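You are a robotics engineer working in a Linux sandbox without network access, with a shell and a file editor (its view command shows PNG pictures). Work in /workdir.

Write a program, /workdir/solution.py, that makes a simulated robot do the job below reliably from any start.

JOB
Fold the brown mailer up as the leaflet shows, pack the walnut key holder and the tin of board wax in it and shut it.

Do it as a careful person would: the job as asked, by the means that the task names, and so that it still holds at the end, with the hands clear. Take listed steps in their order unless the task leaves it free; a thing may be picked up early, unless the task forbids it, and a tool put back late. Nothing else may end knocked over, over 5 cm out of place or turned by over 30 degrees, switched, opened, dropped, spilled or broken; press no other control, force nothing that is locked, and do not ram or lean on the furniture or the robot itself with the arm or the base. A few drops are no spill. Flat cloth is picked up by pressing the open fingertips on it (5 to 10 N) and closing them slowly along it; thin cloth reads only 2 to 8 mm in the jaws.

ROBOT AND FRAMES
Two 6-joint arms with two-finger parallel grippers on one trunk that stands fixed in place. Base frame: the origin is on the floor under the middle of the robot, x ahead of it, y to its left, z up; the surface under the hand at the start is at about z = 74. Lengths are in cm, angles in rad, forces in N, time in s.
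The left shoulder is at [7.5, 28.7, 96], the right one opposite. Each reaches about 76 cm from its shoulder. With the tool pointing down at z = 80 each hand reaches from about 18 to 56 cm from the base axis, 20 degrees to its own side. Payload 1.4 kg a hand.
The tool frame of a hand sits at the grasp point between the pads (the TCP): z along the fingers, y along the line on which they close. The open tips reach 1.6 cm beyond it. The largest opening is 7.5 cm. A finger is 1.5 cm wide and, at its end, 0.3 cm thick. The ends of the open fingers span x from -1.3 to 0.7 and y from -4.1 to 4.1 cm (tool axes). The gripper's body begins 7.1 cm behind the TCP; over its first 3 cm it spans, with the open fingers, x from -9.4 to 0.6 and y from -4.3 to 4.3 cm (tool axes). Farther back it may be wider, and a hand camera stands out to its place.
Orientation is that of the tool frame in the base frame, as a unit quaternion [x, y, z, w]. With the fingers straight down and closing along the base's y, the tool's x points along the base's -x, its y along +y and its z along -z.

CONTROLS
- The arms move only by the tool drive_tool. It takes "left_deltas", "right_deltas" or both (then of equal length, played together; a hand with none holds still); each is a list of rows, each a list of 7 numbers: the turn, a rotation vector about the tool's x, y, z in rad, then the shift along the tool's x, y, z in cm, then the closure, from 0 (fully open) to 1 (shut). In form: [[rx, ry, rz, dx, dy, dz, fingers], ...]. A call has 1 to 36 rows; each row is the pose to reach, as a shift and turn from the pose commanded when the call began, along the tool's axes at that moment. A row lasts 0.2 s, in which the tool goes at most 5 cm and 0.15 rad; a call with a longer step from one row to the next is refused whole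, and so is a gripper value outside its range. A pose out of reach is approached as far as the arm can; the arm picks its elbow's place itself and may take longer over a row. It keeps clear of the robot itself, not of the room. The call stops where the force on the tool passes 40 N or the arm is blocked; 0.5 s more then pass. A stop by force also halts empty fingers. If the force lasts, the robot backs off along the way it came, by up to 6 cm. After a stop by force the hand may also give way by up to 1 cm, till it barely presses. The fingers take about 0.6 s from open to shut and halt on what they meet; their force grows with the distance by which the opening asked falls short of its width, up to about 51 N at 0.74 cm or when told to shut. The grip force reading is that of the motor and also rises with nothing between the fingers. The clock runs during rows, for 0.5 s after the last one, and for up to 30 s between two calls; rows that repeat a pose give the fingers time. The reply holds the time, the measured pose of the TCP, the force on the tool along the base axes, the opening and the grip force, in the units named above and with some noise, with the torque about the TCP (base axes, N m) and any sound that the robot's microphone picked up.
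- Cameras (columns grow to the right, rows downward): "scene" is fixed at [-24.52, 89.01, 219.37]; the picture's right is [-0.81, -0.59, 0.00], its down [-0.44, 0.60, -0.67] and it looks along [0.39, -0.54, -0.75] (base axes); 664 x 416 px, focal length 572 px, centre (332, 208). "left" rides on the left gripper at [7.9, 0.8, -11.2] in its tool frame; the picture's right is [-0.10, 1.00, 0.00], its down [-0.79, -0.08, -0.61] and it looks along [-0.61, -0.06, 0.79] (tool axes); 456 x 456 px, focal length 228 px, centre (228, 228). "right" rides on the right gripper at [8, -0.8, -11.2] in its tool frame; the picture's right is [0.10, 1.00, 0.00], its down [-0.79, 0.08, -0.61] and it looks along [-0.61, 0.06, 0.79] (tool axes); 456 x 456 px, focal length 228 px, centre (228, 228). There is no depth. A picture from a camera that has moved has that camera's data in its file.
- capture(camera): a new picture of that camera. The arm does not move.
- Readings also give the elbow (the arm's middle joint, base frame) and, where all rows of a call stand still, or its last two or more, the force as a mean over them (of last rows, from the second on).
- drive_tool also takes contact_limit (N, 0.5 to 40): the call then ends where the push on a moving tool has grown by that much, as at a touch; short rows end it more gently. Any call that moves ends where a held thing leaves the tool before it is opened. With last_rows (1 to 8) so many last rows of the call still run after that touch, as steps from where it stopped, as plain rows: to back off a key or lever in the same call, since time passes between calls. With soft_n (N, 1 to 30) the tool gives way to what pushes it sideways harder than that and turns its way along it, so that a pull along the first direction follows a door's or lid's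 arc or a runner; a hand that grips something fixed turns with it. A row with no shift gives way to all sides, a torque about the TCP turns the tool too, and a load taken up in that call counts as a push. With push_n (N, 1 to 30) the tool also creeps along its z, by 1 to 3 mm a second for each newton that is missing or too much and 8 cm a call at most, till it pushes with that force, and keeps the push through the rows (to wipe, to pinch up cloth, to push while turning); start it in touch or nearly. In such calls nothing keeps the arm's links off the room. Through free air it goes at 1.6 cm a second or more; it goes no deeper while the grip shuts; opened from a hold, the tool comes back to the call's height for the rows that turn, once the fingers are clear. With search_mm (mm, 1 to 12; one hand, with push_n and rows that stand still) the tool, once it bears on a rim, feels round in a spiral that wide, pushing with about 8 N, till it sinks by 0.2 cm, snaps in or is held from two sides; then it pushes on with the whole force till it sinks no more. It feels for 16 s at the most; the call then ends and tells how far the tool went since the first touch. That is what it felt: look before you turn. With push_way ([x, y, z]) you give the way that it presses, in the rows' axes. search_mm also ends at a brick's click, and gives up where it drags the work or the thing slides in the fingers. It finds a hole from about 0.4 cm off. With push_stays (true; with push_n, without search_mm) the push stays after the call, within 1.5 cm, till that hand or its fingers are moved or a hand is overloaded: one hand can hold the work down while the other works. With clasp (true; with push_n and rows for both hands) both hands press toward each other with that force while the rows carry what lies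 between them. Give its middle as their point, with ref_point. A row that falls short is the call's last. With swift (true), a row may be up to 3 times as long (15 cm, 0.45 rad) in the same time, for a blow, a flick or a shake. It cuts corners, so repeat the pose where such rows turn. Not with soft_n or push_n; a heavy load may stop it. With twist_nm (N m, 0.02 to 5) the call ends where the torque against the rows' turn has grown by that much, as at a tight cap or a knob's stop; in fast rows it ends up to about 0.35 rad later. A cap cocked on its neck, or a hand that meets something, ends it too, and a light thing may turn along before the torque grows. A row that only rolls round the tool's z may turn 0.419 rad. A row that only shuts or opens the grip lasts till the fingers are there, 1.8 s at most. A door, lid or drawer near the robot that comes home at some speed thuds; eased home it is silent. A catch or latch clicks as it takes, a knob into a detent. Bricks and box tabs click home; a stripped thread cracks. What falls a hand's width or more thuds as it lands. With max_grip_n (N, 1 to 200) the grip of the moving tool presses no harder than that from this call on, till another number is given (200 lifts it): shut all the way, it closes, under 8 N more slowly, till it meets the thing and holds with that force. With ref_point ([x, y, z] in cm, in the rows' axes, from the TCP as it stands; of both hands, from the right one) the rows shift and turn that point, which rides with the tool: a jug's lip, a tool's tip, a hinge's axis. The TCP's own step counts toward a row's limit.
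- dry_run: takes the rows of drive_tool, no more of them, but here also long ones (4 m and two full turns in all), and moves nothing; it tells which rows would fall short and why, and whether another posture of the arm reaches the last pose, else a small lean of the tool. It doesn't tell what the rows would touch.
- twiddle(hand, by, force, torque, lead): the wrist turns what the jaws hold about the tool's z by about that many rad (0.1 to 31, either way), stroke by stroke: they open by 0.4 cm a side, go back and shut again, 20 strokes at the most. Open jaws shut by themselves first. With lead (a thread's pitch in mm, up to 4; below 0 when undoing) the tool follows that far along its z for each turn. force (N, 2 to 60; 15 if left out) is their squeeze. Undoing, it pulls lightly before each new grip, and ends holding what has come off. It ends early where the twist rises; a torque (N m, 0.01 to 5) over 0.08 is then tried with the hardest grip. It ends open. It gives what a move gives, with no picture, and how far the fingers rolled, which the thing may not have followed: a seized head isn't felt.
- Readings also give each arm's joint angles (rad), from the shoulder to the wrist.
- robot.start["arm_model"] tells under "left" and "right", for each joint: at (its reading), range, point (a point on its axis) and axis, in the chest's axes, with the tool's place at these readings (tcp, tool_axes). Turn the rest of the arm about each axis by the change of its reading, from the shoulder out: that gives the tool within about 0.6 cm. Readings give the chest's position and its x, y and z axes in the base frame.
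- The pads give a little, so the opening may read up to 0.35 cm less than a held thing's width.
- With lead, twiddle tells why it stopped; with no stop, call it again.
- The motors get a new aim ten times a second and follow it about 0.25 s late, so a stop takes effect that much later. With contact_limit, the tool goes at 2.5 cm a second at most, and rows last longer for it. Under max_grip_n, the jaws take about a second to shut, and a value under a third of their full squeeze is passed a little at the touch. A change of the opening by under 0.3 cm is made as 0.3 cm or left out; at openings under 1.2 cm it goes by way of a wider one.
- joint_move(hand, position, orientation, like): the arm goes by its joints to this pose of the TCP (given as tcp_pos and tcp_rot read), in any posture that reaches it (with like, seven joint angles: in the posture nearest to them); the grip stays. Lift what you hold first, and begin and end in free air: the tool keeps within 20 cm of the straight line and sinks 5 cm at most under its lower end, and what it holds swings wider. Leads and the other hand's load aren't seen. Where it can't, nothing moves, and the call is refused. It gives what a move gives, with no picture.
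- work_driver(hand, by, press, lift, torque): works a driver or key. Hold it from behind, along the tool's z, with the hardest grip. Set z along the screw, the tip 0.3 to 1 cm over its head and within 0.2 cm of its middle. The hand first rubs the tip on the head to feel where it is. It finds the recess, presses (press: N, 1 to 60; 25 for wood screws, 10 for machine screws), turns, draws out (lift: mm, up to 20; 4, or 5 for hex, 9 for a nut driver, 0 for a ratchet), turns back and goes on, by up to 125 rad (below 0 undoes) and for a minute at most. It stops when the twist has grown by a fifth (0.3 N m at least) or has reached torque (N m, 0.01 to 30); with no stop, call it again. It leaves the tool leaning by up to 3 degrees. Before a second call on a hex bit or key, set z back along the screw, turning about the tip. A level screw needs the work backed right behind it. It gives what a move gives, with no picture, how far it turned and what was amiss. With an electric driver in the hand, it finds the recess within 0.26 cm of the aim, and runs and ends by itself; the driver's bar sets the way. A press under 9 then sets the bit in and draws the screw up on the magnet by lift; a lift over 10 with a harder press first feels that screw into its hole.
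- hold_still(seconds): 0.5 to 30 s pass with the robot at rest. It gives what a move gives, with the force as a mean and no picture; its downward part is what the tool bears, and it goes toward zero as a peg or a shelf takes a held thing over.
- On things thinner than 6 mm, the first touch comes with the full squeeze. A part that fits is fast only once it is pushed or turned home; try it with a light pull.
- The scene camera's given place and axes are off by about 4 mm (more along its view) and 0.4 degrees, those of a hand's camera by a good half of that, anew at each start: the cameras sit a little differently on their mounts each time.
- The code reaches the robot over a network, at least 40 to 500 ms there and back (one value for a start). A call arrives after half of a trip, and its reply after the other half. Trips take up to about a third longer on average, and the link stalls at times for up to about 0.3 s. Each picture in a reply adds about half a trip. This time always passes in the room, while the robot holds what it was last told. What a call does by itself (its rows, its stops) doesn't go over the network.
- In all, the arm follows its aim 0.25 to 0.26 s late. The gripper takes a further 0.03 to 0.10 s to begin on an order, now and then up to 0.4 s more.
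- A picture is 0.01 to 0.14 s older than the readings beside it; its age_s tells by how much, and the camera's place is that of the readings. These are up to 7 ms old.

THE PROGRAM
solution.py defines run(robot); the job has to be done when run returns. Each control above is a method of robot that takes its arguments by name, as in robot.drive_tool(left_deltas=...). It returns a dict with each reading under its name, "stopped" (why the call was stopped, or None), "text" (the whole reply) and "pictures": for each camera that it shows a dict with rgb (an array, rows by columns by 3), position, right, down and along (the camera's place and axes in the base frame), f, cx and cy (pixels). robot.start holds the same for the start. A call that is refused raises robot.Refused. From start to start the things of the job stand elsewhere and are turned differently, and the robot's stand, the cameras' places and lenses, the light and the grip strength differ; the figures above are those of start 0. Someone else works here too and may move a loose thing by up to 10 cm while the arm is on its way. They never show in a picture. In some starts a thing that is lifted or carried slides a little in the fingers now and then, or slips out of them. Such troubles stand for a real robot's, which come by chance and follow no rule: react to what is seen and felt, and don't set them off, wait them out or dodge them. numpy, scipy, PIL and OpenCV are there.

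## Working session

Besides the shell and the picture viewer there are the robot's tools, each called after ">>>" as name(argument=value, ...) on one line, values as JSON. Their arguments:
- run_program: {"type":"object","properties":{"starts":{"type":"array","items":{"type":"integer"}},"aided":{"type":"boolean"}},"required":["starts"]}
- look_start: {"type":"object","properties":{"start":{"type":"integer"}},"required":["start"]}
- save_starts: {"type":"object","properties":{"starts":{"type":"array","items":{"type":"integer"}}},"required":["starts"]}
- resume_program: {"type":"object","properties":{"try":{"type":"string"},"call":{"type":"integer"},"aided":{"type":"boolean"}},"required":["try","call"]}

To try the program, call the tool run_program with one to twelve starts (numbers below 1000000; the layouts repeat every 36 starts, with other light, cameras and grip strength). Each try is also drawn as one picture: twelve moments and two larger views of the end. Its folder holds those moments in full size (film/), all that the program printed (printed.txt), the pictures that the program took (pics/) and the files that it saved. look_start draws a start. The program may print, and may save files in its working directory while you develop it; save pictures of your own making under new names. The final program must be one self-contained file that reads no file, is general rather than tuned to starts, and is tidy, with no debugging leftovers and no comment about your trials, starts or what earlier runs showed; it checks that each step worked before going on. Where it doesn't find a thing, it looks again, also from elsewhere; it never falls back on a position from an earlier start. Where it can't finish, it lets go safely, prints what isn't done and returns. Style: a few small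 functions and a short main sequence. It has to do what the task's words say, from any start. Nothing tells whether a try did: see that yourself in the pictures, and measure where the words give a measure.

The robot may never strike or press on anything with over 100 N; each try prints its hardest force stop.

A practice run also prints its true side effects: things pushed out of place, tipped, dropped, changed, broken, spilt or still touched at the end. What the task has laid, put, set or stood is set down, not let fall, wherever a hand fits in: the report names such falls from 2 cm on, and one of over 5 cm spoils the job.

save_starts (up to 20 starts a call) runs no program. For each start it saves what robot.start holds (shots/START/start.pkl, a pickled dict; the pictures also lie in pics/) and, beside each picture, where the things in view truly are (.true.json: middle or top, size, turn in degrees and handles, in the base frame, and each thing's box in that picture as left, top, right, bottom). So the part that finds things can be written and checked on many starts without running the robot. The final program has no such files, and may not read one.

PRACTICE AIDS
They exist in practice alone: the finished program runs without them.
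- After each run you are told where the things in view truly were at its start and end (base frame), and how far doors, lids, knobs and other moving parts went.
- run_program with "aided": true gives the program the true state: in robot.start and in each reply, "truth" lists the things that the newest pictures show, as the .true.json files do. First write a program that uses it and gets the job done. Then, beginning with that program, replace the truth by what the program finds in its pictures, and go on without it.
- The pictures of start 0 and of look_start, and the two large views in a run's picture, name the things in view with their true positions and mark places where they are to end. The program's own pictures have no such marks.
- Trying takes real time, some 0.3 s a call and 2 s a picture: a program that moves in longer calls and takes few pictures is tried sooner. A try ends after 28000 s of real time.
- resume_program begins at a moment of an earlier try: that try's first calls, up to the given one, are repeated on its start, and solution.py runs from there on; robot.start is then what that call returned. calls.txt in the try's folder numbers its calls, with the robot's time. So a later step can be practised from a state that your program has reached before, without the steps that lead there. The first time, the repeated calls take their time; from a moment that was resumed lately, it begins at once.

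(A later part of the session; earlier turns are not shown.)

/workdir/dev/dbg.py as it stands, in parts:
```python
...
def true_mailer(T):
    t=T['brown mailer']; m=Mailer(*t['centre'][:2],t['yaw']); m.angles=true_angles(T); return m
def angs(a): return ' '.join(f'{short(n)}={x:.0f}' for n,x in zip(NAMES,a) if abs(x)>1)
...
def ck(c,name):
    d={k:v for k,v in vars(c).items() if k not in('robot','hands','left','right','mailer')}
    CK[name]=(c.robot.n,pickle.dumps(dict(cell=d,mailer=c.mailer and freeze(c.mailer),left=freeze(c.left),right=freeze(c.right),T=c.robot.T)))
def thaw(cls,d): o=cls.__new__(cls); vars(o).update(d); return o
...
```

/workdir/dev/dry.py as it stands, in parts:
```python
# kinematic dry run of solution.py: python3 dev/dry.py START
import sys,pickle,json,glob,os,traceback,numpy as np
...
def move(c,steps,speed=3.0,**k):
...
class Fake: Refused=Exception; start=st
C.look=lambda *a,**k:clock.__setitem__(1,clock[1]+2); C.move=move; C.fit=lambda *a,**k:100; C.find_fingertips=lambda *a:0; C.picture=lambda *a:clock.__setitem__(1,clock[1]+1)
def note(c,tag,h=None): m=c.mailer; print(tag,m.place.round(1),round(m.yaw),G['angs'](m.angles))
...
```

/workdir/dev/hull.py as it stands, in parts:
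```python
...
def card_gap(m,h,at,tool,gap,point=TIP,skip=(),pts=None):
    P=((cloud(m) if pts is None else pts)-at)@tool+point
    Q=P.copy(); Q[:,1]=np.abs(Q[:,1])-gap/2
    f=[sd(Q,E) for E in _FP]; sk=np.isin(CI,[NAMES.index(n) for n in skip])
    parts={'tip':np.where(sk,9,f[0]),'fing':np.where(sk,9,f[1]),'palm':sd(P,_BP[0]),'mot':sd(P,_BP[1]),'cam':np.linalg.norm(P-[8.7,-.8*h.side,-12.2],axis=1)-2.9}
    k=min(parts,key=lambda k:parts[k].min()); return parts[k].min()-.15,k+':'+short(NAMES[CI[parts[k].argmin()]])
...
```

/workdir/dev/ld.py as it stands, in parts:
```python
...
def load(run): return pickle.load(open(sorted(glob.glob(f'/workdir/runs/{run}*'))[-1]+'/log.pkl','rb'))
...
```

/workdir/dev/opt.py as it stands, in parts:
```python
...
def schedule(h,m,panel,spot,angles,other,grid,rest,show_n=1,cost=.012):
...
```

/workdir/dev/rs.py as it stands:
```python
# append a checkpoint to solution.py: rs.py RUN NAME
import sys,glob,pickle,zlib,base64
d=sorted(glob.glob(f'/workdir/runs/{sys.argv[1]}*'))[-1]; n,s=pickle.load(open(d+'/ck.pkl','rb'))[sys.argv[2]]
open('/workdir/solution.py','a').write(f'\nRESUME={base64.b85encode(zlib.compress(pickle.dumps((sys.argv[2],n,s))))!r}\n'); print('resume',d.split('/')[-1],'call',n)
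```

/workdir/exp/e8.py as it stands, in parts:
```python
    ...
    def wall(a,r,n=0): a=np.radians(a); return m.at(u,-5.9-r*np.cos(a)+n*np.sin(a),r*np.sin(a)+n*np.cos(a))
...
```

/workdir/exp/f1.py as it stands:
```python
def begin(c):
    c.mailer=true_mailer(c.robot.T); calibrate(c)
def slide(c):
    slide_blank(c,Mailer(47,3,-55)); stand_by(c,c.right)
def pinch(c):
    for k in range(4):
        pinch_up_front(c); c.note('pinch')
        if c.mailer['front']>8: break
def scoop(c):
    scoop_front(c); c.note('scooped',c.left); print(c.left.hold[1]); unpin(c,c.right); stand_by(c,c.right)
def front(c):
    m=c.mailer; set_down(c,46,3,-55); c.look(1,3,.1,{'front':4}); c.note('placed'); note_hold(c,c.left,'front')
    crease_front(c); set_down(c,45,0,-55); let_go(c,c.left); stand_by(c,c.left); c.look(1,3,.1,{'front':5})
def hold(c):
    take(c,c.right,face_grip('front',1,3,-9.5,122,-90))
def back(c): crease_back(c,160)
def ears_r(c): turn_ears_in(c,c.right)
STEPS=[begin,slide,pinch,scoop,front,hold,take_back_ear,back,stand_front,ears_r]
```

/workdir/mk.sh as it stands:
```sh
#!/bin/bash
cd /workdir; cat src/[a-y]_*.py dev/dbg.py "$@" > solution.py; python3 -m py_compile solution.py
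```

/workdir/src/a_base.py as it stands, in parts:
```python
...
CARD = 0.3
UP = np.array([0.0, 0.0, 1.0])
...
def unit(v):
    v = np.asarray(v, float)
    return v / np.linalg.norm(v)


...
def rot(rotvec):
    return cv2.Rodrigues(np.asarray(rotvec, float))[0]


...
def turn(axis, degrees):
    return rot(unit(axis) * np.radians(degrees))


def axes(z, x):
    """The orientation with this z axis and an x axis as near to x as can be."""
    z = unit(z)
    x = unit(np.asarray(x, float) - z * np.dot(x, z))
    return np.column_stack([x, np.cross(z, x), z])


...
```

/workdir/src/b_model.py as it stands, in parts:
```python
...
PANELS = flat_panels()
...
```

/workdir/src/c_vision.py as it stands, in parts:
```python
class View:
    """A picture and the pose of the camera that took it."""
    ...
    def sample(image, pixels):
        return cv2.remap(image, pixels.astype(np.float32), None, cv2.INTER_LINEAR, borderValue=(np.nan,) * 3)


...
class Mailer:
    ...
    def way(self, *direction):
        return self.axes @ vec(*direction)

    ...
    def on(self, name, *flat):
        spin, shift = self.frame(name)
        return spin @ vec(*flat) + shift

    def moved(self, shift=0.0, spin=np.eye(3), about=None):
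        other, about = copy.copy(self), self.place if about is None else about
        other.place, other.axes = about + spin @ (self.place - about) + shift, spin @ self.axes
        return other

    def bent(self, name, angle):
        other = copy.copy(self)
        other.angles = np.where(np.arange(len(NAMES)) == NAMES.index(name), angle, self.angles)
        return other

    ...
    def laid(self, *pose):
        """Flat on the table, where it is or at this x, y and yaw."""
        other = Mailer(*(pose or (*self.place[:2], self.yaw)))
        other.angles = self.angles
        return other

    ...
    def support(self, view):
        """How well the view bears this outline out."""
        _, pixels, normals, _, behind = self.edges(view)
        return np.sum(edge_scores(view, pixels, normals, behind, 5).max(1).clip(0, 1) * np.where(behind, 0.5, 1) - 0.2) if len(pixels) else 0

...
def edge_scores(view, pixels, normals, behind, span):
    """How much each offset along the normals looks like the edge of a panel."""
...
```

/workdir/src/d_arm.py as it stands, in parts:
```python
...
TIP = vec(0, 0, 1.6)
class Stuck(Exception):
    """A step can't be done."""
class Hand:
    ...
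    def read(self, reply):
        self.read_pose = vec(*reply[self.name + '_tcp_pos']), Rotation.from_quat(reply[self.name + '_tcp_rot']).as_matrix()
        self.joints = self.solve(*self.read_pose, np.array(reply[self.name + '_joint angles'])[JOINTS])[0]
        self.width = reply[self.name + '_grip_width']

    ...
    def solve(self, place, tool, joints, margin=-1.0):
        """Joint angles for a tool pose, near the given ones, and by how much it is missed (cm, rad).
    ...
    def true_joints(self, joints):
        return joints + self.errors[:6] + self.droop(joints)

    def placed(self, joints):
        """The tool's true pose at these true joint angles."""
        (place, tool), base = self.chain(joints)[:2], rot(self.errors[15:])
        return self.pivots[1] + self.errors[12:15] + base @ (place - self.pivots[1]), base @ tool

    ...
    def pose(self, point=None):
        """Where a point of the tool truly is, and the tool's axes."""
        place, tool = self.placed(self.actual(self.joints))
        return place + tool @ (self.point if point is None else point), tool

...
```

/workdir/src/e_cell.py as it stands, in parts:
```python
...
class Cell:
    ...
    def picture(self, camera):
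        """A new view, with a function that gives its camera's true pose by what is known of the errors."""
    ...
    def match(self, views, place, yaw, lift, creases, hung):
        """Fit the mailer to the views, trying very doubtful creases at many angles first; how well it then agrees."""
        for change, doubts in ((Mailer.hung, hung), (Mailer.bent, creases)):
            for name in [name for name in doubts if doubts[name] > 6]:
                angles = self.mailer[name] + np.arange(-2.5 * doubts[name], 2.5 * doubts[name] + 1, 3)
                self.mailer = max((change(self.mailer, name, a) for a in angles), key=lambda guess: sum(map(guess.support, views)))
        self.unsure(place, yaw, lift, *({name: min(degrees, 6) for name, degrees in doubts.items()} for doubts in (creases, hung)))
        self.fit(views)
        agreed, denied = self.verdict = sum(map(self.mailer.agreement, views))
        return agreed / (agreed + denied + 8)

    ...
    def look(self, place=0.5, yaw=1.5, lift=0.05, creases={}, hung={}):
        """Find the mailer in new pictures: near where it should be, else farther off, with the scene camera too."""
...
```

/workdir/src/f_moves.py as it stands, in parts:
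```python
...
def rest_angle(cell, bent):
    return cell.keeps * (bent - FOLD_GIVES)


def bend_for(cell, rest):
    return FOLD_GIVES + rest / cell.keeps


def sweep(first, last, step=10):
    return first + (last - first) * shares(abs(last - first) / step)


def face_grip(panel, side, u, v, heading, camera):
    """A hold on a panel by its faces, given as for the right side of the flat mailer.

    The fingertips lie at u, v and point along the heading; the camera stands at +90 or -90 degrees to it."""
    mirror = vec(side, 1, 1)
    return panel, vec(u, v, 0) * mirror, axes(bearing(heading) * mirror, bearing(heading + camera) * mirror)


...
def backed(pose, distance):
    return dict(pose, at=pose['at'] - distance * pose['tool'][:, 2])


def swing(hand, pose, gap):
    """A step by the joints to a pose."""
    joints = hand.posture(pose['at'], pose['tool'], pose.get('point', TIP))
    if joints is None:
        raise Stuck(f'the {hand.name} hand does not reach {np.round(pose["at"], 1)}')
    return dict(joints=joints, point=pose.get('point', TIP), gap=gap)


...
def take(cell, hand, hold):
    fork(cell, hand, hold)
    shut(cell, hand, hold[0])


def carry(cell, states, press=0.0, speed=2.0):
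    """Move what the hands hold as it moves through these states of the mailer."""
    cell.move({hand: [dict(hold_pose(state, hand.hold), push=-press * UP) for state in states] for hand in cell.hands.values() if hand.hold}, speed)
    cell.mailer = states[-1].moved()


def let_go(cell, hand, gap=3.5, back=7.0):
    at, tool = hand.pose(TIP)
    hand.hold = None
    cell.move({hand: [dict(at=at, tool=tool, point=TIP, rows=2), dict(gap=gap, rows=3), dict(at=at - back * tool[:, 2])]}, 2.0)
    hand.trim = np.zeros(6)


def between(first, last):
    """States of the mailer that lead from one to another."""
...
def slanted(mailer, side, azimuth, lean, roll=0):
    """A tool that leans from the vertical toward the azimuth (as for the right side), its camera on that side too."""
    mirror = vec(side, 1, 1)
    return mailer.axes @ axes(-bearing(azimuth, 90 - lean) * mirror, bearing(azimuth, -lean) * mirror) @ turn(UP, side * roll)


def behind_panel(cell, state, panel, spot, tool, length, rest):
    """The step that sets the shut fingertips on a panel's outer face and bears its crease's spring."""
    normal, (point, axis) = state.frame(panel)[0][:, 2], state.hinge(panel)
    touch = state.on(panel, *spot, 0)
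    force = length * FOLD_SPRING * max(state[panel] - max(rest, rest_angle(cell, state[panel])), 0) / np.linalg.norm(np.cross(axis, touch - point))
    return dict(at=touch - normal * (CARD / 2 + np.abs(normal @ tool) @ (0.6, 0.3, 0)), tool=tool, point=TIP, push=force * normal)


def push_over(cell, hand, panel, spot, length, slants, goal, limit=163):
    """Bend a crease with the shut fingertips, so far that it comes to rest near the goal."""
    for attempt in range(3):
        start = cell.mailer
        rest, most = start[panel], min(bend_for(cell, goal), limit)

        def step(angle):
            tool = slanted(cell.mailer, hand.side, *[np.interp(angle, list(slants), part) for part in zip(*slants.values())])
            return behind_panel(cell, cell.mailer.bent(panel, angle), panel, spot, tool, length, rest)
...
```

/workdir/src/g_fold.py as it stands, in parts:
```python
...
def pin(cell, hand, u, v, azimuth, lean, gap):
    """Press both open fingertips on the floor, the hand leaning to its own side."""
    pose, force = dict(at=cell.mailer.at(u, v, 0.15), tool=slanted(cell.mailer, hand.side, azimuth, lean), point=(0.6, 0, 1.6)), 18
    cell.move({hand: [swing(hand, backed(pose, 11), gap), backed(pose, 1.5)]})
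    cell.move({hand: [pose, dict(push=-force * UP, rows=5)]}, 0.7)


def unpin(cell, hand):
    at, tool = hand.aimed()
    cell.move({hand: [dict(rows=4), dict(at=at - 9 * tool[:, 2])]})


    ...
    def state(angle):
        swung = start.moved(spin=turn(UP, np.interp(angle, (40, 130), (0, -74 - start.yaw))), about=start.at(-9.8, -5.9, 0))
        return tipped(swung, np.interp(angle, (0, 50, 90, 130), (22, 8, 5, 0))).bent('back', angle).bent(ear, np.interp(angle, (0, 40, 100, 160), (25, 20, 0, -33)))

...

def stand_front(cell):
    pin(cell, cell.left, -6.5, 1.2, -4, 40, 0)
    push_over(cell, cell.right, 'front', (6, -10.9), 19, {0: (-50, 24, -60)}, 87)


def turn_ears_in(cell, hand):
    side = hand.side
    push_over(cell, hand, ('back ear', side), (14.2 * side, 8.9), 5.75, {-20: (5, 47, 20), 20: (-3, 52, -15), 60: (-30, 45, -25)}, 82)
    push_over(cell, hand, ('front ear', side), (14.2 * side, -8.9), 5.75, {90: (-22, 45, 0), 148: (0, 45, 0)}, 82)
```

View /workdir/view/a.png

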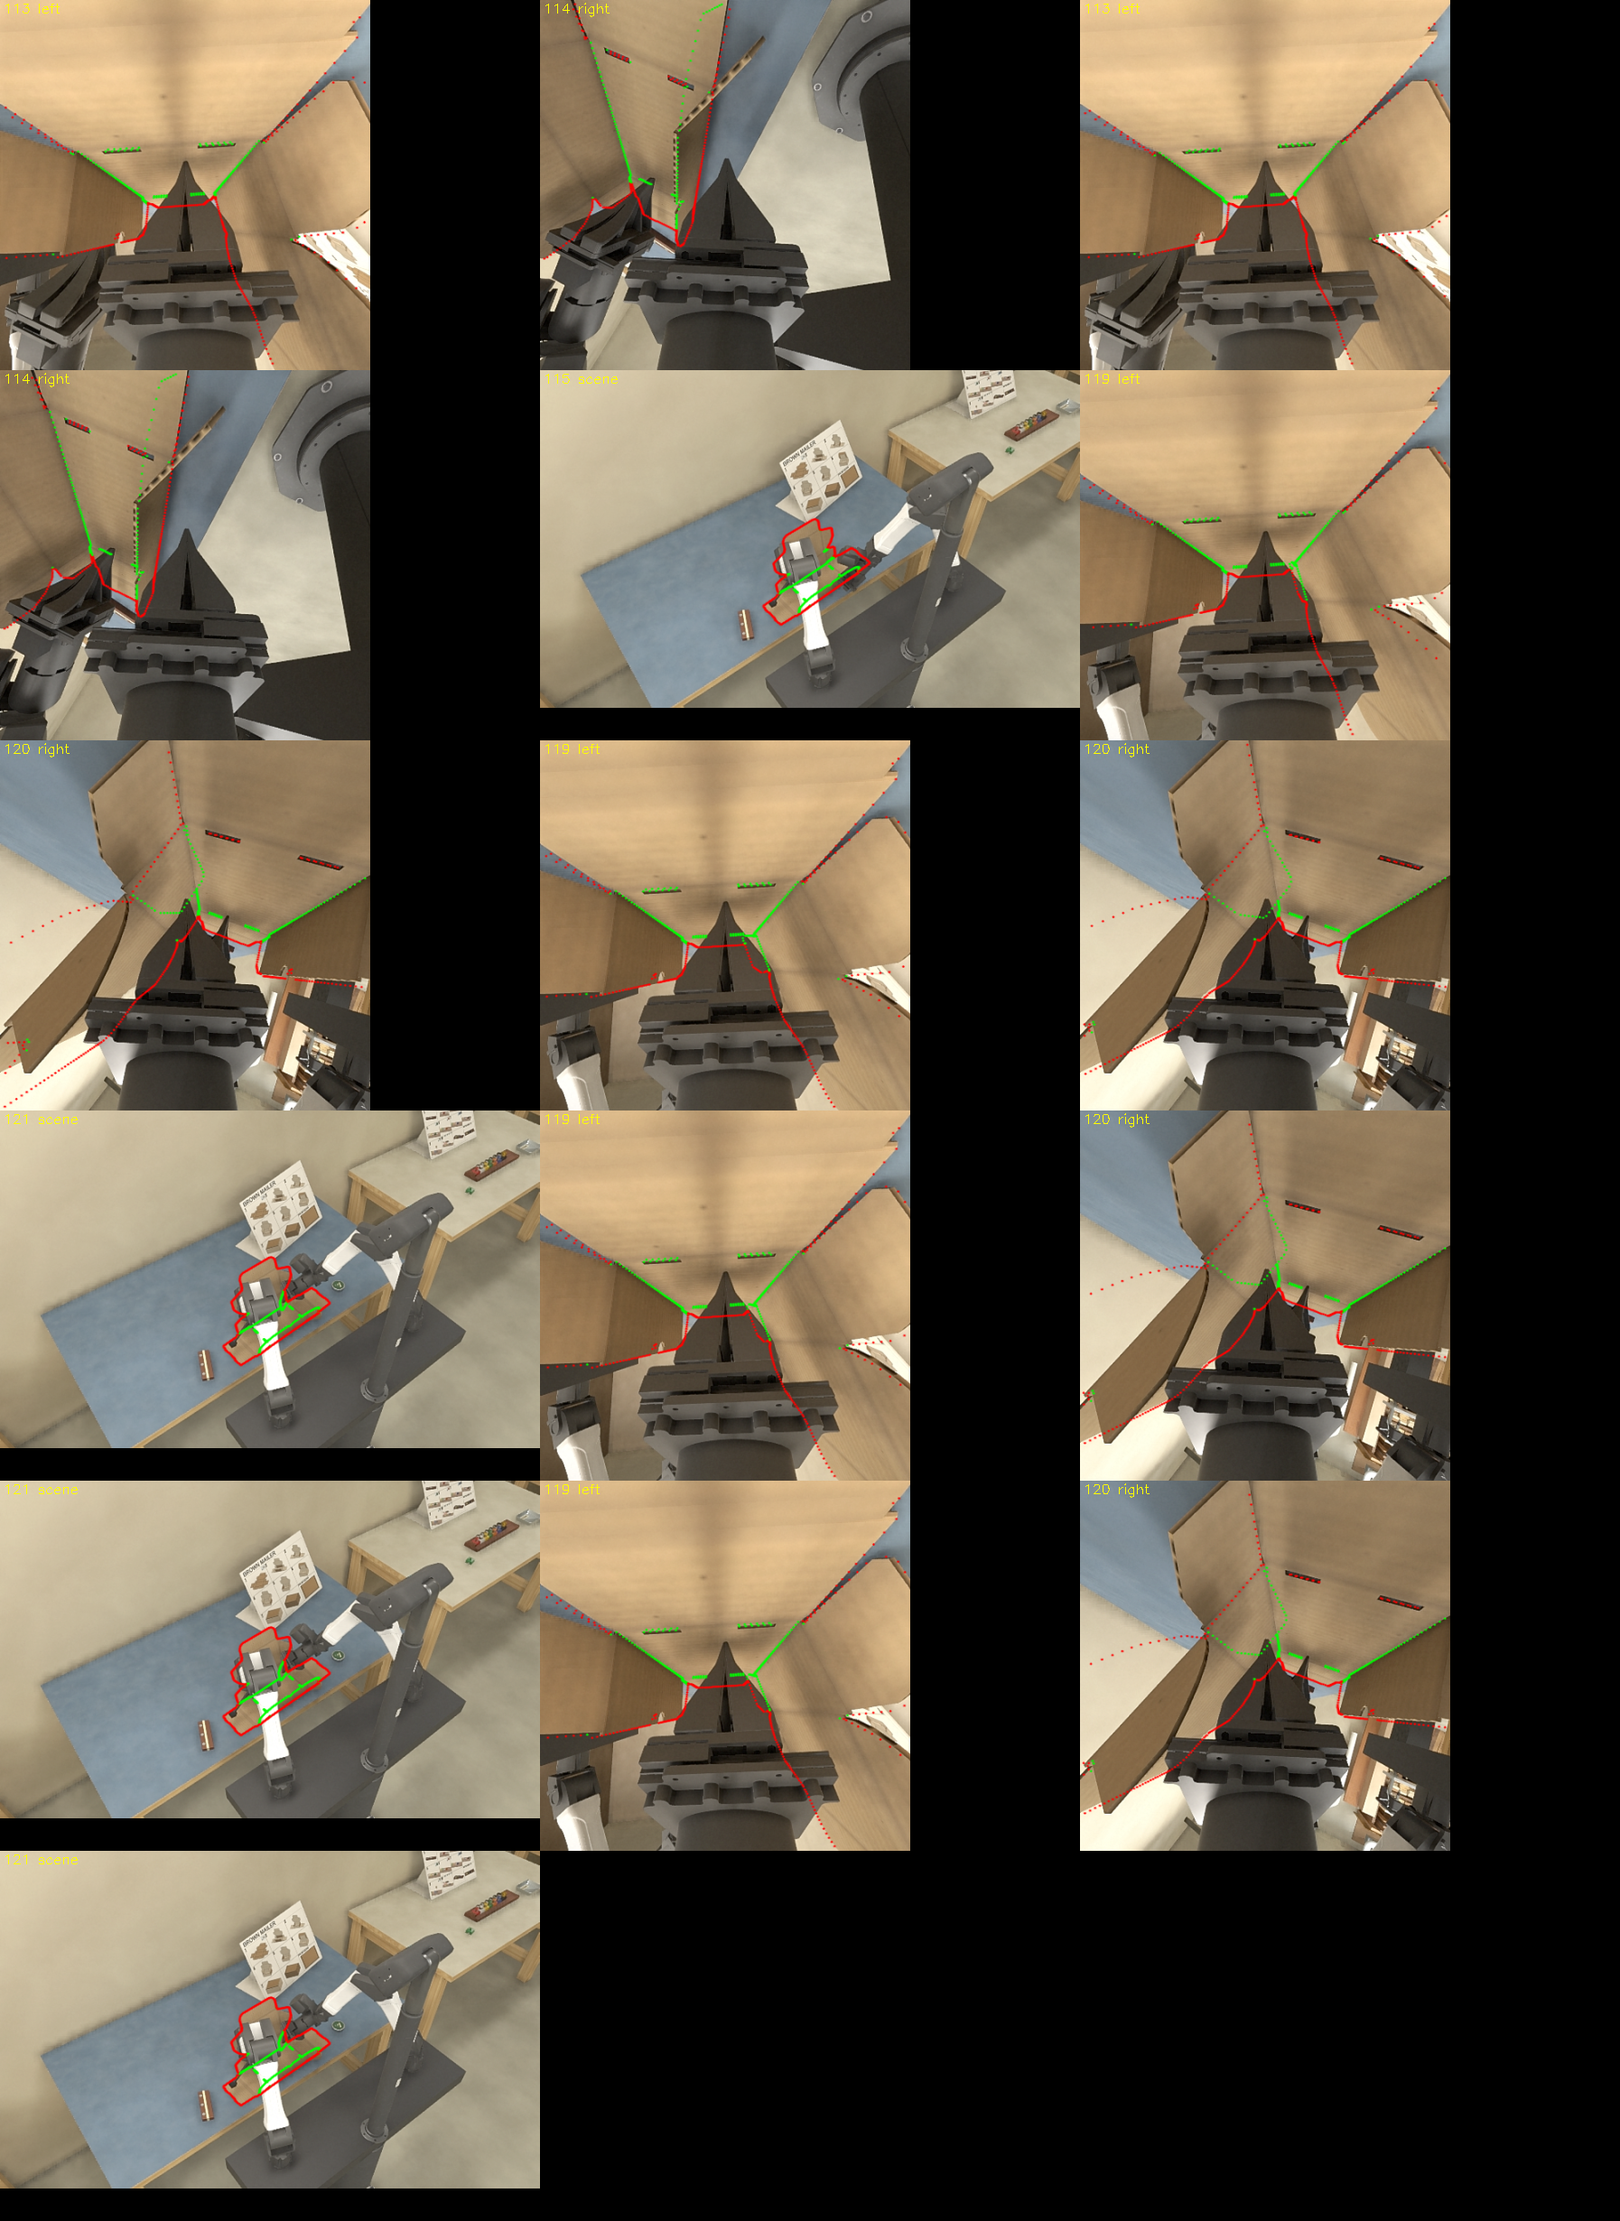

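```bash
cd /workdir && cat dev/lg.py dev/ld.py dev/hull.py dev/opt.py dev/s5.py; python3 dev/lg.py 050 115 122; ls runs/050_start9/film; sed -n 115,122p runs/050_start9/calls.txt
```

```text
# python3 dev/lg.py RUN lo hi : readings by call
exec(open('/workdir/dev/ld.py').read())
L=load(sys.argv[1]); lo,hi=int(sys.argv[2]),int(sys.argv[3])
for n,k,r in L[1:]:
    if r and lo<=r['n']<=hi and n!='capture':
        for h in('left','right'):
            if h+'_deltas' in k: print(r['n'],h[0],len(k[h+'_deltas']),np.array(r[h+'_tcp_pos']),'F',np.array(r[h+'_wrist_force']),'w',r[h+'_grip_width'],r[h+'_grip_force'],(r['stopped'] or '')[:40],[l for l in r['text'].split('\n') if 'sound' in l.lower() or 'hear' in l.lower()])
import glob,pickle,sys,time
for f in sorted(glob.glob('/workdir/src/[a-y]_*.py')): exec(compile(open(f).read(),f,'exec'))
np.set_printoptions(precision=2,suppress=True,linewidth=200)
def draw(m,view,sc=1):
    im=cv2.resize(view.rgb[:,:,::-1].clip(0,255).astype(np.uint8),None,fx=sc,fy=sc,interpolation=cv2.INTER_CUBIC)
    _,px,n,pan,beh=m.edges(view)
    for p,b in zip(px,beh): cv2.circle(im,tuple(np.int32((p+.5)*sc*16-8)),12,(0,255,0) if b else (0,0,255),-1,cv2.LINE_AA,4)
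    return im
def sheet(ims,cols,out='/workdir/view/a.png'):
    h=max(i.shape[0] for i in ims);w=max(i.shape[1] for i in ims)
    ims=[cv2.copyMakeBorder(i,0,h-i.shape[0],0,w-i.shape[1],0) for i in ims]
    while len(ims)%cols: ims.append(ims[0]*0)
    cv2.imwrite(out,np.vstack([np.hstack(ims[i:i+cols]) for i in range(0,len(ims),cols)]))
exec(open('/workdir/dev/dbg.py').read())
def load(run): return pickle.load(open(sorted(glob.glob(f'/workdir/runs/{run}*'))[-1]+'/log.pkl','rb'))
class Replay:
    """feeds the logged readings and commands into a Cell; yields at captures"""
    def __init__(s,L): s.L=L; s.start=L[0][2]; s.Refused=Exception; s.cur=None; s.T={t['name']:t for t in s.start.get('truth',[])}
    def capture(s,camera): return s.cur
    def walk(s,c):
        for i,(n,k,r) in enumerate(s.L[1:],1):
            if n=='drive_tool':
                for h,hd in c.hands.items():
                    if h+'_deltas' in k:
                        p,R=hd.sent; q=hd.sent_joints
                        for row in np.array(k[h+'_deltas']): P=(p+R@row[3:6],R@rot(row[:3])); q=hd.solve(*P,q)[0]
                        hd.sent=P; hd.sent_joints=q
                    hd.read(r)
            if n=='capture':
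                s.cur=r
                for t in r.get('truth',[]): s.T[t['name']]=t
                yield i,k['camera']
# clearance of a hand from the card, the table, the robot; needs ld.py loaded
from scipy.spatial import ConvexHull
import sys; sys.path.insert(0,'/workdir/dev'); import coll
def _pl(v): return np.unique(ConvexHull(np.array(v,float)).equations.round(5),axis=0)
_F=[[(x,t,1.6) for x in(-.6,.6) for t in(0,.3)]+[(x,t,-2.5) for x in(-4.5,.6) for t in(0,1.)],
    [(x,t,-2.5) for x in(-4.5,.6) for t in(0,1.)]+[(x,t,z) for x in(-10.2,.6) for t in(.2,2.3) for z in(-5.3,-7.1)]]
_B=[[(x,y,z) for x in(-9.4,.6) for y in(-4.3,4.3) for z in(-7.1,-10.1)],
    [(-4.3+3*np.cos(a),3*np.sin(a),z) for a in np.arange(8)*np.pi/4 for z in(-10,-22)]]
_FP,_BP=[_pl(v) for v in _F],[_pl(v) for v in _B]
_g=np.stack(np.meshgrid(np.arange(-23,23.1,.5),np.arange(-12.1,29.3,.5)),-1).reshape(-1,2); _i=panel_at(_g)
CP=np.vstack([np.c_[_g[_i>=0],np.zeros((_i>=0).sum())],EDGE_POINT]); CI=np.r_[_i[_i>=0],EDGE_PANEL]
def cloud(m):
    T,S=m.poses(); return np.einsum('nij,nj->ni',T[CI],CP[:])+S[CI]
def sd(P,E): return (P@E[:,:3].T+E[:,3]).max(1)
def card_gap(m,h,at,tool,gap,point=TIP,skip=(),pts=None):
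    P=((cloud(m) if pts is None else pts)-at)@tool+point
    Q=P.copy(); Q[:,1]=np.abs(Q[:,1])-gap/2
    f=[sd(Q,E) for E in _FP]; sk=np.isin(CI,[NAMES.index(n) for n in skip])
    parts={'tip':np.where(sk,9,f[0]),'fing':np.where(sk,9,f[1]),'palm':sd(P,_BP[0]),'mot':sd(P,_BP[1]),'cam':np.linalg.norm(P-[8.7,-.8*h.side,-12.2],axis=1)-2.9}
    k=min(parts,key=lambda k:parts[k].min()); return parts[k].min()-.15,k+':'+short(NAMES[CI[parts[k].argmin()]])
def table_gap(h,at,tool,gap,point=TIP):
    V=np.array([(x,s*(t+gap/2),z) for x,t,z in _F[1] for s in(1,-1)]+_B[0]+_B[1])
    return min(((V-point)@tool.T+at)[:,2].min(),(tool@(vec(8.7,-.8*h.side,-12.2)-point)+at)[2]-2.9)-74
def margin(h,q): return np.minimum(q-h.limits[:,0],h.limits[:,1]-q).min()
def check(h,seq,other=None,skip=(),point=TIP,verbose=False):
    """seq of (mailer, at, tool, gap) -> worst card, table, body, other arm, joint margin"""
    q=None; W=dict(card=(99,''),table=99,body=99,arm=99,joint=9)
    for m,at,tool,gap in seq:
        if q is None: q=h.posture(at,tool,point); ok=q is not None
        else: q,ok=h.reach(at-tool@point,tool,q)
        r=dict(card=card_gap(m,h,at,tool,gap,point,skip),table=table_gap(h,at,tool,gap,point),body=99,arm=99,joint=-1)
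        if ok:
            S=coll.spheres(h,q,gap); r.update(body=coll.body_gap(S),joint=margin(h,q),arm=coll.arm_gap(S,other) if other else 99)
        else: q=None
        if verbose: print(show(r),q)
        W={k:min(W[k],r[k]) for k in W}
    W['q']=q; return W
def show(W): return f"card {W['card'][0]:4.1f} {W['card'][1]:10s} table {W['table']:4.1f} body {W['body']:4.1f} arm {W['arm']:4.1f} joint {W['joint']:.2f}"
def score(W): return min(W['card'][0],W['table']-1.5,W['body']-1.5,W['arm']-1.5,W['joint']*10)
_st=pickle.load(open('/workdir/shots/9/start.pkl','rb')); HL,HR=Hand(_st,'left'),Hand(_st,'right')
def gp(m,name,u,v,heading,cam):
    """fingers point along heading (deg, flat plane); cam=+1: camera to the left of the heading"""
    spin,shift=m.frame(name)
    return spin@vec(u,v,0)+shift,spin@axes(bearing(heading),bearing(heading+90*cam))
def state(x,y,yaw,**k):
    m=Mailer(x,y,yaw)
    for n,a in k.items():
        for N in NAMES:
            if short(N)==n or (not isinstance(N,str) and short(N)[1:]==n): m=m.bent(N,a)
    return m
# best smooth tool schedule for a push; needs ld.py, hull.py
import itertools
class K: keeps=.62
def margins(h,m,st,other,skip,pts,gap=0,back=0):
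    at=st['at']-back*st['tool'][:,2]; W=check(h,[(m,at,st['tool'],gap)],other,skip,point=vec(*st.get('point',TIP)))
    return min(W['card'][0],W['table']-1,W['body']-1.5,W['arm']-1.5,W['joint']*6,1.6),W
def schedule(h,m,panel,spot,angles,other,grid,rest,show_n=1,cost=.012):
    S=[]
    for i,a in enumerate(angles):
        s=m.bent(panel,a); row=[]
        for g in grid:
            st=behind_panel(K,s,panel,spot,slanted(m,h.side,*g),5,0); s2=m.bent(panel,max(a,rest))
            own=card_gap(s2,h,st['at'],st['tool'],0,skip=[n for n in NAMES if n!=panel])[0]
            if own<-.35: row.append((-9,None)); continue
            sc,W=margins(h,s2,st,other,[panel],None)
            if i==0 and sc>0: sc=min(sc,margins(h,s2,st,other,[panel],None,back=5)[0])
            row.append((sc,W))
        S.append(row)
    G=np.array(grid,float); D=np.linalg.norm(G[:,None]-G,axis=2)*cost
    V=np.array([2*min(r[0],1.6)-2*max(0,.6-r[0]) for r in S[0]]); P=[]
    for row in S[1:]:
        T=V[:,None]-D; P.append(T.argmax(0)); V=T.max(0)+np.array([2*r[0]-2*max(0,.6-r[0]) for r in row])
    j=[V.argmax()]
    for p in P[::-1]: j.insert(0,p[j[0]])
    for a,row,k in zip(angles,S,j): print('  ',a,grid[k],show(row[k][1]) if row[k][1] else None)
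def held(h,m,hold):
    p=hold_pose(m,hold); W=check(h,[(m,p['at'],p['tool'],.3)],skip=[hold[0],('wing',-1)]); print('holder',show(W)); return coll.spheres(h,W['q'],.3)
for f in('ld','hull','opt'): exec(open(f'/workdir/dev/{f}.py').read())
x,y,yaw=map(float,sys.argv[1:4])
m=state(x,y,yaw,front=62,back=90); S=held(HL,m,face_grip(('back ear',-1),-1,12.9,9.1,-143,90))
print('front'); schedule(HR,m,'front',(3.5,-10.9),(44,90,125,160),S,list(itertools.product((-90,-70,-50,-30),(20,35,50),(-60,-30,0,30,60))),62)
m=m.bent('front',86); G=list(itertools.product((-45,-30,-15,0,15,30),(25,35,45,55),(-25,0,25)))
print('back ear'); schedule(HR,m,('back ear',1),(14.2,8.9),(-30,20,60,100,148),S,G,-12)
print('front ear'); schedule(HR,m.bent(('back ear',1),80),('front ear',1),(14.2,-8.9),(-25,20,60,100,148),S,G,-8)
116 r 5 [30.49 -6.42 85.95] F [ 1.6  1.6 -0.1] w 0.0 35.7  []
117 r 16 [ 52.81 -11.64  78.04] F [0.7 0.  0.1] w 0.0 35.8  []
118 r 32 [46.54 -3.95 79.82] F [-1.4 -1.   0.9] w 0.0 36.4  []
122 r 8 [ 44.76 -10.36  79.64] F [-2.4  0.  -0.3] w 0.0 35.6  []
00_137s.png
01_150s.png
02_159s.png
03_176s.png
04_179s.png
05_196s.png
06_197s.png
07_209s.png
08_213s.png
09_232s.png
10_233s.png
11_239s.png
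115 182.7 s capture
116 184.8 s drive_tool
117 188.7 s drive_tool
118 195.8 s drive_tool
119 196.0 s capture
120 196.2 s capture
121 196.7 s capture
122 201.4 s drive_tool
```

```bash
cd /workdir && cat > dev/tr.py <<'E'
# commanded tip path in the true mailer frame: tr.py RUN START lo hi [every]
for f in('ld','hull'): exec(open(f'/workdir/dev/{f}.py').read())
d=sorted(glob.glob(f'/workdir/runs/{sys.argv[1]}*'))[-1]; L=load(sys.argv[1]); lo,hi=int(sys.argv[2]),int(sys.argv[3]); ev=int(sys.argv[4]) if sys.argv[4:] else 2
CK=pickle.load(open(d+'/ck.pkl','rb')); n0,b=max((v for v in CK.values() if v[0]<=lo),key=lambda v:v[0]); D=pickle.loads(b)
H={n:thaw(Hand,D[n]) for n in('left','right')}; T=D['T']
for n,k,r in L[1:]:
    if not r or r['n']<=n0: continue
    if n=='capture':
        for t in r.get('truth',[]): T[t['name']]=t
    if n=='drive_tool':
        m=true_mailer(T)
        for name,h in H.items():
            if name+'_deltas' in k:
                p,R=h.sent; q=h.sent_joints
                for i,row in enumerate(np.array(k[name+'_deltas'])):
                    P=(p+R@row[3:6],R@rot(row[:3])); q=h.solve(*P,q)[0]
                    if lo<=r['n']<=hi and i%ev==0:
                        at,tool=h.placed(h.true_joints(q)); at=at+tool@TIP; g,t=card_gap(m,h,at,tool,7.5*(1-row[6])); print(r['n'],name[0],i,(m.axes.T@(at-m.place)).round(1),(m.axes.T@tool[:,2]).round(2),f'{g:.1f}',t)
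                h.sent=P; h.sent_joints=q; h.read(r)
                if lo<=r['n']<=hi: print('   got',(m.axes.T@(h.pose(TIP)[0]-m.place)).round(1),angs(m.angles))
E
python3 dev/tr.py 050 117 118
```

```text
117 r 0 [ 8.  -9.7  9.5] [-0.26  0.22 -0.94] 3.1 tip:Rfe
117 r 2 [ 9.3 -5.6  9. ] [-0.3   0.08 -0.95] 2.2 tip:Rfe
117 r 4 [11.7 -1.6  8.6] [-0.39 -0.04 -0.92] 4.6 tip:front
117 r 6 [15.   2.1  8.4] [-0.52 -0.1  -0.85] 2.3 palm:tuck
117 r 8 [19.4  5.4  8.3] [-0.66 -0.1  -0.74] 4.0 fing:Rw
117 r 10 [19.2  8.   7. ] [-0.73 -0.07 -0.68] 4.1 fing:Rw
117 r 12 [14.5  9.9  4.2] [-0.73 -0.07 -0.68] 1.2 fing:Rw
117 r 14 [12.5  9.2  1.8] [-0.73 -0.08 -0.68] -1.0 palm:Rw
   got [13.   9.6  2.8] front=87 back=79 lid=-2 Rfe=-32 Rbe=-10 Lfe=-32 Lbe=-9 Lw=-1
118 r 0 [13.3  9.2  3.1] [-0.73 -0.06 -0.68] 0.1 palm:Rw
118 r 2 [13.8  8.2  3.3] [-0.74 -0.04 -0.67] -1.2 fing:Rw
118 r 4 [14.   7.5  3.4] [-0.75 -0.03 -0.66] -0.4 fing:Rw
118 r 6 [14.   6.9  3.5] [-0.76 -0.01 -0.65] -1.0 fing:Rw
118 r 8 [14.1  6.4  3.6] [-0.77  0.   -0.64] 0.3 fing:Rw
118 r 10 [14.   5.9  3.7] [-0.78  0.02 -0.62] 0.8 tip:Rbe
118 r 12 [13.6  5.   3.8] [-0.79  0.05 -0.61] 1.3 tip:Rbe
118 r 14 [13.5  4.2  3.7] [-0.75  0.14 -0.65] 1.9 tip:Rbe
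118 r 16 [13.1  3.5  3.9] [-0.71  0.22 -0.67] 2.1 tip:Ro
118 r 18 [12.5  2.9  4. ] [-0.66  0.29 -0.69] 2.2 tip:Ro
118 r 20 [11.9  2.4  4.2] [-0.62  0.35 -0.71] 2.4 tip:Ro
118 r 22 [10.2  1.7  4.5] [-0.62  0.35 -0.7 ] 2.5 tip:Ro
118 r 24 [8.4 1.9 4.1] [-0.62  0.35 -0.7 ] 2.3 tip:floor
118 r 26 [6.8 2.5 4.1] [-0.62  0.36 -0.7 ] 2.2 tip:floor
118 r 28 [5.6 3.5 3.9] [-0.61  0.36 -0.7 ] 2.0 tip:back
118 r 30 [5.2 4.2 3.8] [-0.61  0.37 -0.7 ] 1.4 tip:back
   got [5.3 4.2 4.3] front=87 back=79 lid=-2 Rfe=-32 Rbe=-10 Lfe=-32 Lbe=-9 Lw=-1
```

```bash
cd /workdir && cat > dev/s6.py <<'E'
for f in('ld','hull','opt'): exec(open(f'/workdir/dev/{f}.py').read())
h=HR if sys.argv[1]=='r' else HL; s=h.side
m=state(42,2,-87 if s>0 else -90,front=86,back=82)
G=list(itertools.product((-40,-20,0,20),(35,45,55),(-90,-60,-30,0,30,60,90)))
t=time.time()
print('back ear'); schedule(h,m,('back ear',s),(13.4*s,7.9),(-35,20,60,100,145),None,G,-12,cost=.008); print(time.time()-t)
E
cat > dev/s7.py <<'E'
for f in('ld','hull','opt'): exec(open(f'/workdir/dev/{f}.py').read())
m=state(42,2,-87,front=86,back=82)
print(slanted(m,1,0,45,90)[:,0],slanted(m,-1,0,45,90)[:,0])
L=load('050'); P={r['n']:r for n,k,r in L[1:] if n=='capture'}; v=View(P[114]['pictures']['right'])
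t=time.time()
for i in range(20): m.support(v)
print((time.time()-t)/20)
E
python3 dev/s7.py; python3 dev/s6.py r & python3 dev/s6.py l > /tmp/l.txt; wait; cat /tmp/l.txt
```

```text
[-1.   -0.05 -0.  ] [-1.   -0.05 -0.  ]
0.0026946783065795897
back ear
   -35 (0, 55, 90) card  2.1 palm:Rw    table  3.2 body 17.2 arm 99.0 joint 0.58
   20 (0, 55, 90) card  1.4 tip:Ro     table  3.7 body 19.2 arm 99.0 joint 0.58
   60 (0, 55, 90) card  1.6 tip:Ro     table  4.0 body 19.4 arm 99.0 joint 0.58
   100 (-40, 55, 90) card  1.7 tip:Ro     table  4.1 body 12.6 arm 99.0 joint 0.77
   145 (-40, 55, 90) card  0.9 palm:Rw    table  4.0 body 13.8 arm 99.0 joint 0.84
3.9366979598999023
back ear
   -35 (0, 55, 90) card  2.1 palm:Lw    table  3.2 body 18.1 arm 99.0 joint 0.58
   20 (0, 55, 90) card  1.4 tip:Lo     table  3.7 body 19.8 arm 99.0 joint 0.58
   60 (0, 55, 90) card  1.6 tip:Lo     table  4.0 body 18.2 arm 99.0 joint 0.58
   100 (-40, 55, 90) card  1.7 tip:Lo     table  4.1 body 11.9 arm 99.0 joint 0.69
   145 (-40, 55, 90) card  0.9 palm:Lw    table  4.0 body 13.1 arm 99.0 joint 0.77
3.9229323863983154
```

```bash
cd /workdir && python3 - <<'E'
import re
f=open('src/f_moves.py').read()
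f=f[:f.index('def push_over')]+'''def approach(cell, hand, pose, gap, distance=8):
    """Swing to a place back from a pose, and go in along the fingers."""
    cell.move({hand: [swing(hand, backed(pose, distance), gap), backed(pose, 2)]}, max_grip_n=200)


def push_over(cell, hand, panel, spot, length, slants, goal, limit=165, **doubts):
    """Bend a crease with the shut fingertips, so far that it comes to rest near the goal."""
    most = min(bend_for(cell, goal), limit)
    for _ in range(4):
        start, rest = cell.mailer, cell.mailer[panel]

        def step(angle):
            tool = slanted(start, hand.side, *[np.interp(angle, list(slants), part) for part in zip(*slants.values())])
            return behind_panel(cell, start.bent(panel, angle), panel, spot, tool, length, rest)

        if rest > goal - 6:
            return
        sprung = max(rest, rest_angle(cell, most))
        approach(cell, hand, step(rest - 26), 0)
        cell.move({hand: [step(a) for a in sweep(rest - 36, most)] + [step(most)] + [step(a) for a in sweep(most, sprung - 15, 20)] + [backed(step(sprung - 15), 7)]}, 1.5)
        cell.mailer = start.bent(panel, (rest + 2 * sprung) / 3)
        cell.look(0.3, 1.5, creases={panel: max((sprung - rest) / 3, 7), PANELS[panel][0]: 4, **doubts.get('creases', {})})
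        cell.note('rest')
        most = min(most + np.clip((goal - cell.mailer[panel]) / cell.keeps, 0, 15), limit + 12)
    if cell.mailer[panel] < goal - 12:
        raise Stuck(f'the {panel} does not stay bent')
'''
open('src/f_moves.py','w').write(f)
g=open('src/g_fold.py').read()
g=g[:g.index('def stand_front')]+'''def stand_front(cell):
    pin(cell, cell.left, -6.5, 1.2, -4, 40, 0)
    push_over(cell, cell.right, 'front', (6, -10.9), 19, {0: (-50, 24, -60)}, 88, creases={('front ear', side): 18 for side in (1, -1)})


def turn_ears_in(cell, hand):
    side = hand.side
    push_over(cell, hand, ('back ear', side), (13.4 * side, 7.9), 5.75, {60: (0, 55, 90), 100: (-40, 55, 90)}, 78)
    push_over(cell, hand, ('front ear', side), (13.8 * side, -8.0), 5.75, {90: (-22, 45, 0), 148: (0, 45, 0)}, 78)


def hold_front(cell, hand):
    take(cell, hand, face_grip('front', hand.side, 5, -9.7, 122, -90))
    carry(cell, between(cell.mailer, cell.mailer.laid().bent('front', 88)), 8)


def rolled(mailer, side, outer, over):
    """With a side wall raised by one angle and its inner half bent over by another."""
    return mailer.bent(('outer', side), outer).bent(('top', side), over / 2).bent(('inner', side), over / 2)


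def round_wall(state, side, pitch=None, gap=0.0, depth=4.2, height=None, lean=25):
    """The step that sets the upper finger on a side's inner wall; the other is a gap below it, or on the outer wall."""
    upper = state.on(('inner', side), side * (16.8 + depth), -1, -CARD / 2)
    if height:
        across = upper - state.on(('outer', side), side * (9.82 + height), -1, -CARD / 2)
        gap, across = np.linalg.norm(across), unit(across)
    else:
        across = state.way(-side * np.sin(np.radians(pitch)), 0, np.cos(np.radians(pitch)))
    back = state.way(0, 1, 0)
    tool = axes(side * np.cross(across, back) + np.tan(np.radians(lean)) * back, -back)
    return dict(at=upper - across * max(gap / 2, 0.3), tool=tool, point=TIP, gap=gap)


def raise_side(cell, hand, holder):
    side, flat = hand.side, cell.mailer.laid()
    tilted = flat.moved(spin=turn(flat.way(0, -side, 0), 10), about=flat.at(-9.8 * side, 0, 0)).bent(('outer', -side), flat['outer', -side] + 10 * (flat['outer', -side] < 45))
    under = dict(round_wall(flat, side, 28), at=flat.at(21 * side, -1, 1.3))
    cell.move({hand: [swing(hand, backed(dict(under, at=under['at'] + 1.5 * UP), 9), 0)]})
    carry(cell, between(flat, tilted), 4)
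    cell.mailer = tilted.bent(('outer', side), -4)
    cell.look(0.5, 1.5, 0.5, {('outer', side): 3, ('outer', -side): 3})
    cell.note('tilted')
    cell.move({hand: [dict(under, at=under['at'] + flat.way(4 * side, 0, 0.5)), under, round_wall(rolled(flat, side, 20, 10), side, 28)]}, 1.5)
    carry(cell, between(cell.mailer.bent(('outer', side), 0), flat), 8)
    cell.mailer = rolled(flat, side, 25, 12)
    cell.look(0.5, 1.5, 0.1, {('outer', side): 8, ('top', side): 4, ('inner', side): 4})
    cell.note('raised', hand)


def roll_side(cell, hand):
    side, flat = hand.side, cell.mailer.laid()
    for parts in ([(a, 0.55 * a, dict(pitch=29, gap=np.interp(a, (35, 65), (0, 6.2)))) for a in sweep(20, 80)] + [(90, 55, dict(height=3.6))],
                  [(90, a, dict(height=np.interp(a, (55, 90, 130, 160), (3.6, 3.4, 2.8, 2.2)))) for a in sweep(55, 110)],
                  [(90, a, dict(height=np.interp(a, (55, 90, 130, 160), (3.6, 3.4, 2.8, 2.2)))) for a in sweep(110, 160)],
                  [(90, a, dict(height=2.2)) for a in sweep(160, 180)]):
        cell.move({hand: [dict(round_wall(rolled(flat, side, outer, over), side, **how), rows=2) for outer, over, how in parts]}, 1.5)
        cell.mailer = rolled(cell.mailer, side, *parts[-1][:2])
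        cell.picture('left'), cell.picture('right')
        cell.note('rolling', hand)
    cell.move({hand: [dict(gap=0, rows=5)]})
    cell.picture('left'), cell.picture('right')
    cell.note('squeezed', hand)
    let_go(cell, hand, 4, 9)
    cell.look(0.5, 1.5, 0.1, {('outer', side): 8, ('top', side): 6, ('inner', side): 6})
'''
open('src/g_fold.py','w').write(g)
v=open('src/c_vision.py').read()
v=v.replace("""        return np.sum(edge_scores(view, pixels, normals, behind, 5).max(1).clip(0, 1) * np.where(behind, 0.5, 1) - 0.2) if len(pixels) else 0""",
"""        if not len(pixels):
            return 0
        plain = np.abs(view.sample(view.tan, (pixels - 3 * normals)[None])[0] - 0.5) > 0.22
        return np.sum(edge_scores(view, pixels, normals, behind, 5).max(1).clip(0, 1) * np.where(behind, 0.5, 1) - 0.2 * plain)""")
open('src/c_vision.py','w').write(v)
e=open('src/e_cell.py').read()
e=e.replace("""                angles = self.mailer[name] + np.arange(-2.5 * doubts[name], 2.5 * doubts[name] + 1, 3)
                self.mailer = max((change(self.mailer, name, a) for a in angles), key=lambda guess: sum(map(guess.support, views)))""",
"""                offsets = np.arange(-2.5 * doubts[name], 2.5 * doubts[name] + 1, 3)
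                guesses = [change(self.mailer, name, self.mailer[name] + offset) for offset in offsets]
                self.mailer = guesses[np.argmax([sum(map(guess.support, views)) for guess in guesses] - 0.5 * (offsets / doubts[name]) ** 2)]""")
open('src/e_cell.py','w').write(e)
x=open('exp/f1.py').read()
x=x[:x.index('STEPS')]+'''def swap(c): hold_front(c,c.right); unpin(c,c.left)
def ears_l(c): turn_ears_in(c,c.left)
def raise_l(c): raise_side(c,c.left,c.right)
def roll_l(c): roll_side(c,c.left)
STEPS=[begin,slide,pinch,scoop,front,hold,take_back_ear,back,stand_front,ears_r,swap,ears_l,raise_l,roll_l]
'''
open('exp/f1.py','w').write(x)
d=open('dev/dry.py').read()
d=d.replace("C.look=lambda *a,**k:clock.__setitem__(1,clock[1]+2);","""def look(c,*a,**k):
    clock[1]+=2; f=sys._getframe(1)
    if f.f_code.co_name=='push_over': c.mailer=c.mailer.bent(f.f_locals['panel'],f.f_locals['sprung'])
C.look=look;""")
open('dev/dry.py','w').write(d)
E
./mk.sh exp/f1.py; python3 dev/rs.py 050 back; python3 dev/dry.py 9
```

```text
resume 050_start9 call 100
   !! arms 0.4  stand_front:968 push_over:815
rest [41.9  2.  74.2] -87 front=88 back=78 Rfe=-2 Rbe=-10 Lfe=-3 Lbe=-8
== stand_front [41.9  2.  74.2] -87 front=88 back=78 Rfe=-2 Rbe=-10 Lfe=-3 Lbe=-8
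   !! r card -1.2 fing:Rw ears_r:1113 turn_ears_in:973 push_over:814 approach:798
rest [41.9  2.  74.2] -87 front=88 back=78 Rfe=-2 Rbe=78 Lfe=-3 Lbe=-8
   !! r card 0.6 fing:Rfe ears_r:1113 turn_ears_in:974 push_over:815
rest [41.9  2.  74.2] -87 front=88 back=78 Rfe=78 Rbe=78 Lfe=-3 Lbe=-8
== ears_r [41.9  2.  74.2] -87 front=88 back=78 Rfe=78 Rbe=78 Lfe=-3 Lbe=-8
== swap [41.9  2.  74.2] -87 front=88 back=78 Rfe=78 Rbe=78 Lfe=-3 Lbe=-8
   !! l card -0.4 fing:Lw ears_l:1115 turn_ears_in:973 push_over:814 approach:798
rest [41.9  2.  74.2] -87 front=88 back=78 Rfe=78 Rbe=78 Lfe=-3 Lbe=78
   !! l card 0.7 fing:Lfe ears_l:1115 turn_ears_in:974 push_over:815
rest [41.9  2.  74.2] -87 front=88 back=78 Rfe=78 Rbe=78 Lfe=78 Lbe=78
== ears_l [41.9  2.  74.2] -87 front=88 back=78 Rfe=78 Rbe=78 Lfe=78 Lbe=78
tilted [41.9  1.9 75.9] -87 front=88 back=78 Rfe=78 Rbe=78 Ro=11 Lfe=78 Lbe=78 Lo=-4
   !! l table 0.2  raise_l:1116 raise_side:1009
raised [41.9  2.  74.2] -87 front=88 back=78 Rfe=78 Rbe=78 Lfe=78 Lbe=78 Lo=25 Lt=6 Li=6
== raise_l [41.9  2.  74.2] -87 front=88 back=78 Rfe=78 Rbe=78 Lfe=78 Lbe=78 Lo=25 Lt=6 Li=6
   !! l card -0.7 fing:Li roll_l:1117 roll_side:1022
rolling [41.9  2.  74.2] -87 front=88 back=78 Rfe=78 Rbe=78 Lfe=78 Lbe=78 Lo=90 Lt=28 Li=28
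rolling [41.9  2.  74.2] -87 front=88 back=78 Rfe=78 Rbe=78 Lfe=78 Lbe=78 Lo=90 Lt=55 Li=55
rolling [41.9  2.  74.2] -87 front=88 back=78 Rfe=78 Rbe=78 Lfe=78 Lbe=78 Lo=90 Lt=80 Li=80
rolling [41.9  2.  74.2] -87 front=88 back=78 Rfe=78 Rbe=78 Lfe=78 Lbe=78 Lo=90 Lt=90 Li=90
   !! l card -0.6 fing:Lt roll_l:1117 roll_side:1026
squeezed [41.9  2.  74.2] -87 front=88 back=78 Rfe=78 Rbe=78 Lfe=78 Lbe=78 Lo=90 Lt=90 Li=90
   !! arms 0.3 , l card -0.6 fing:Lt roll_l:1117 roll_side:1029 let_go:762
== roll_l [41.9  2.  74.2] -87 front=88 back=78 Rfe=78 Rbe=78 Lfe=78 Lbe=78 Lo=90 Lt=90 Li=90
dry time 101 s, 30 pictures
```

```bash
cd /workdir && python3 - <<'E'
f=open('src/f_moves.py').read()
f=f.replace('''    cell.move({hand: [swing(hand, backed(pose, distance), gap), backed(pose, 2)]}, max_grip_n=200)''','''    far = backed(pose, distance)
    cell.move({hand: [swing(hand, dict(far, at=far['at'] + cell.mailer.way(2 * hand.side, -aside, 1)), gap), far, backed(pose, 2)]}, max_grip_n=200)''').replace('def approach(cell, hand, pose, gap, distance=8):','def approach(cell, hand, pose, gap, distance=8, aside=0):')
f=f.replace("approach(cell, hand, step(rest - 26), 0)","approach(cell, hand, step(rest - 26), 0, aside=8 * (spot[1] > 0))")
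open('src/f_moves.py','w').write(f)
g=open('src/g_fold.py').read()
g=g.replace("-1, 1.3))","-1, 1.6))")
open('src/g_fold.py','w').write(g)
E
./mk.sh exp/f1.py; python3 dev/rs.py 050 back; python3 dev/dry.py 9 | grep '!!'
```

```text
resume 050_start9 call 100
   !! arms 0.4  stand_front:969 push_over:816
   !! r card 0.6 fing:Rfe ears_r:1114 turn_ears_in:975 push_over:816
   !! l card 0.7 fing:Lfe ears_l:1116 turn_ears_in:975 push_over:816
   !! l table 0.5  raise_l:1117 raise_side:1010
   !! l card -0.7 fing:Li roll_l:1118 roll_side:1023
   !! l card -0.6 fing:Lt roll_l:1118 roll_side:1027
   !! arms 0.3 , l card -0.6 fing:Lt roll_l:1118 roll_side:1030 let_go:762
```

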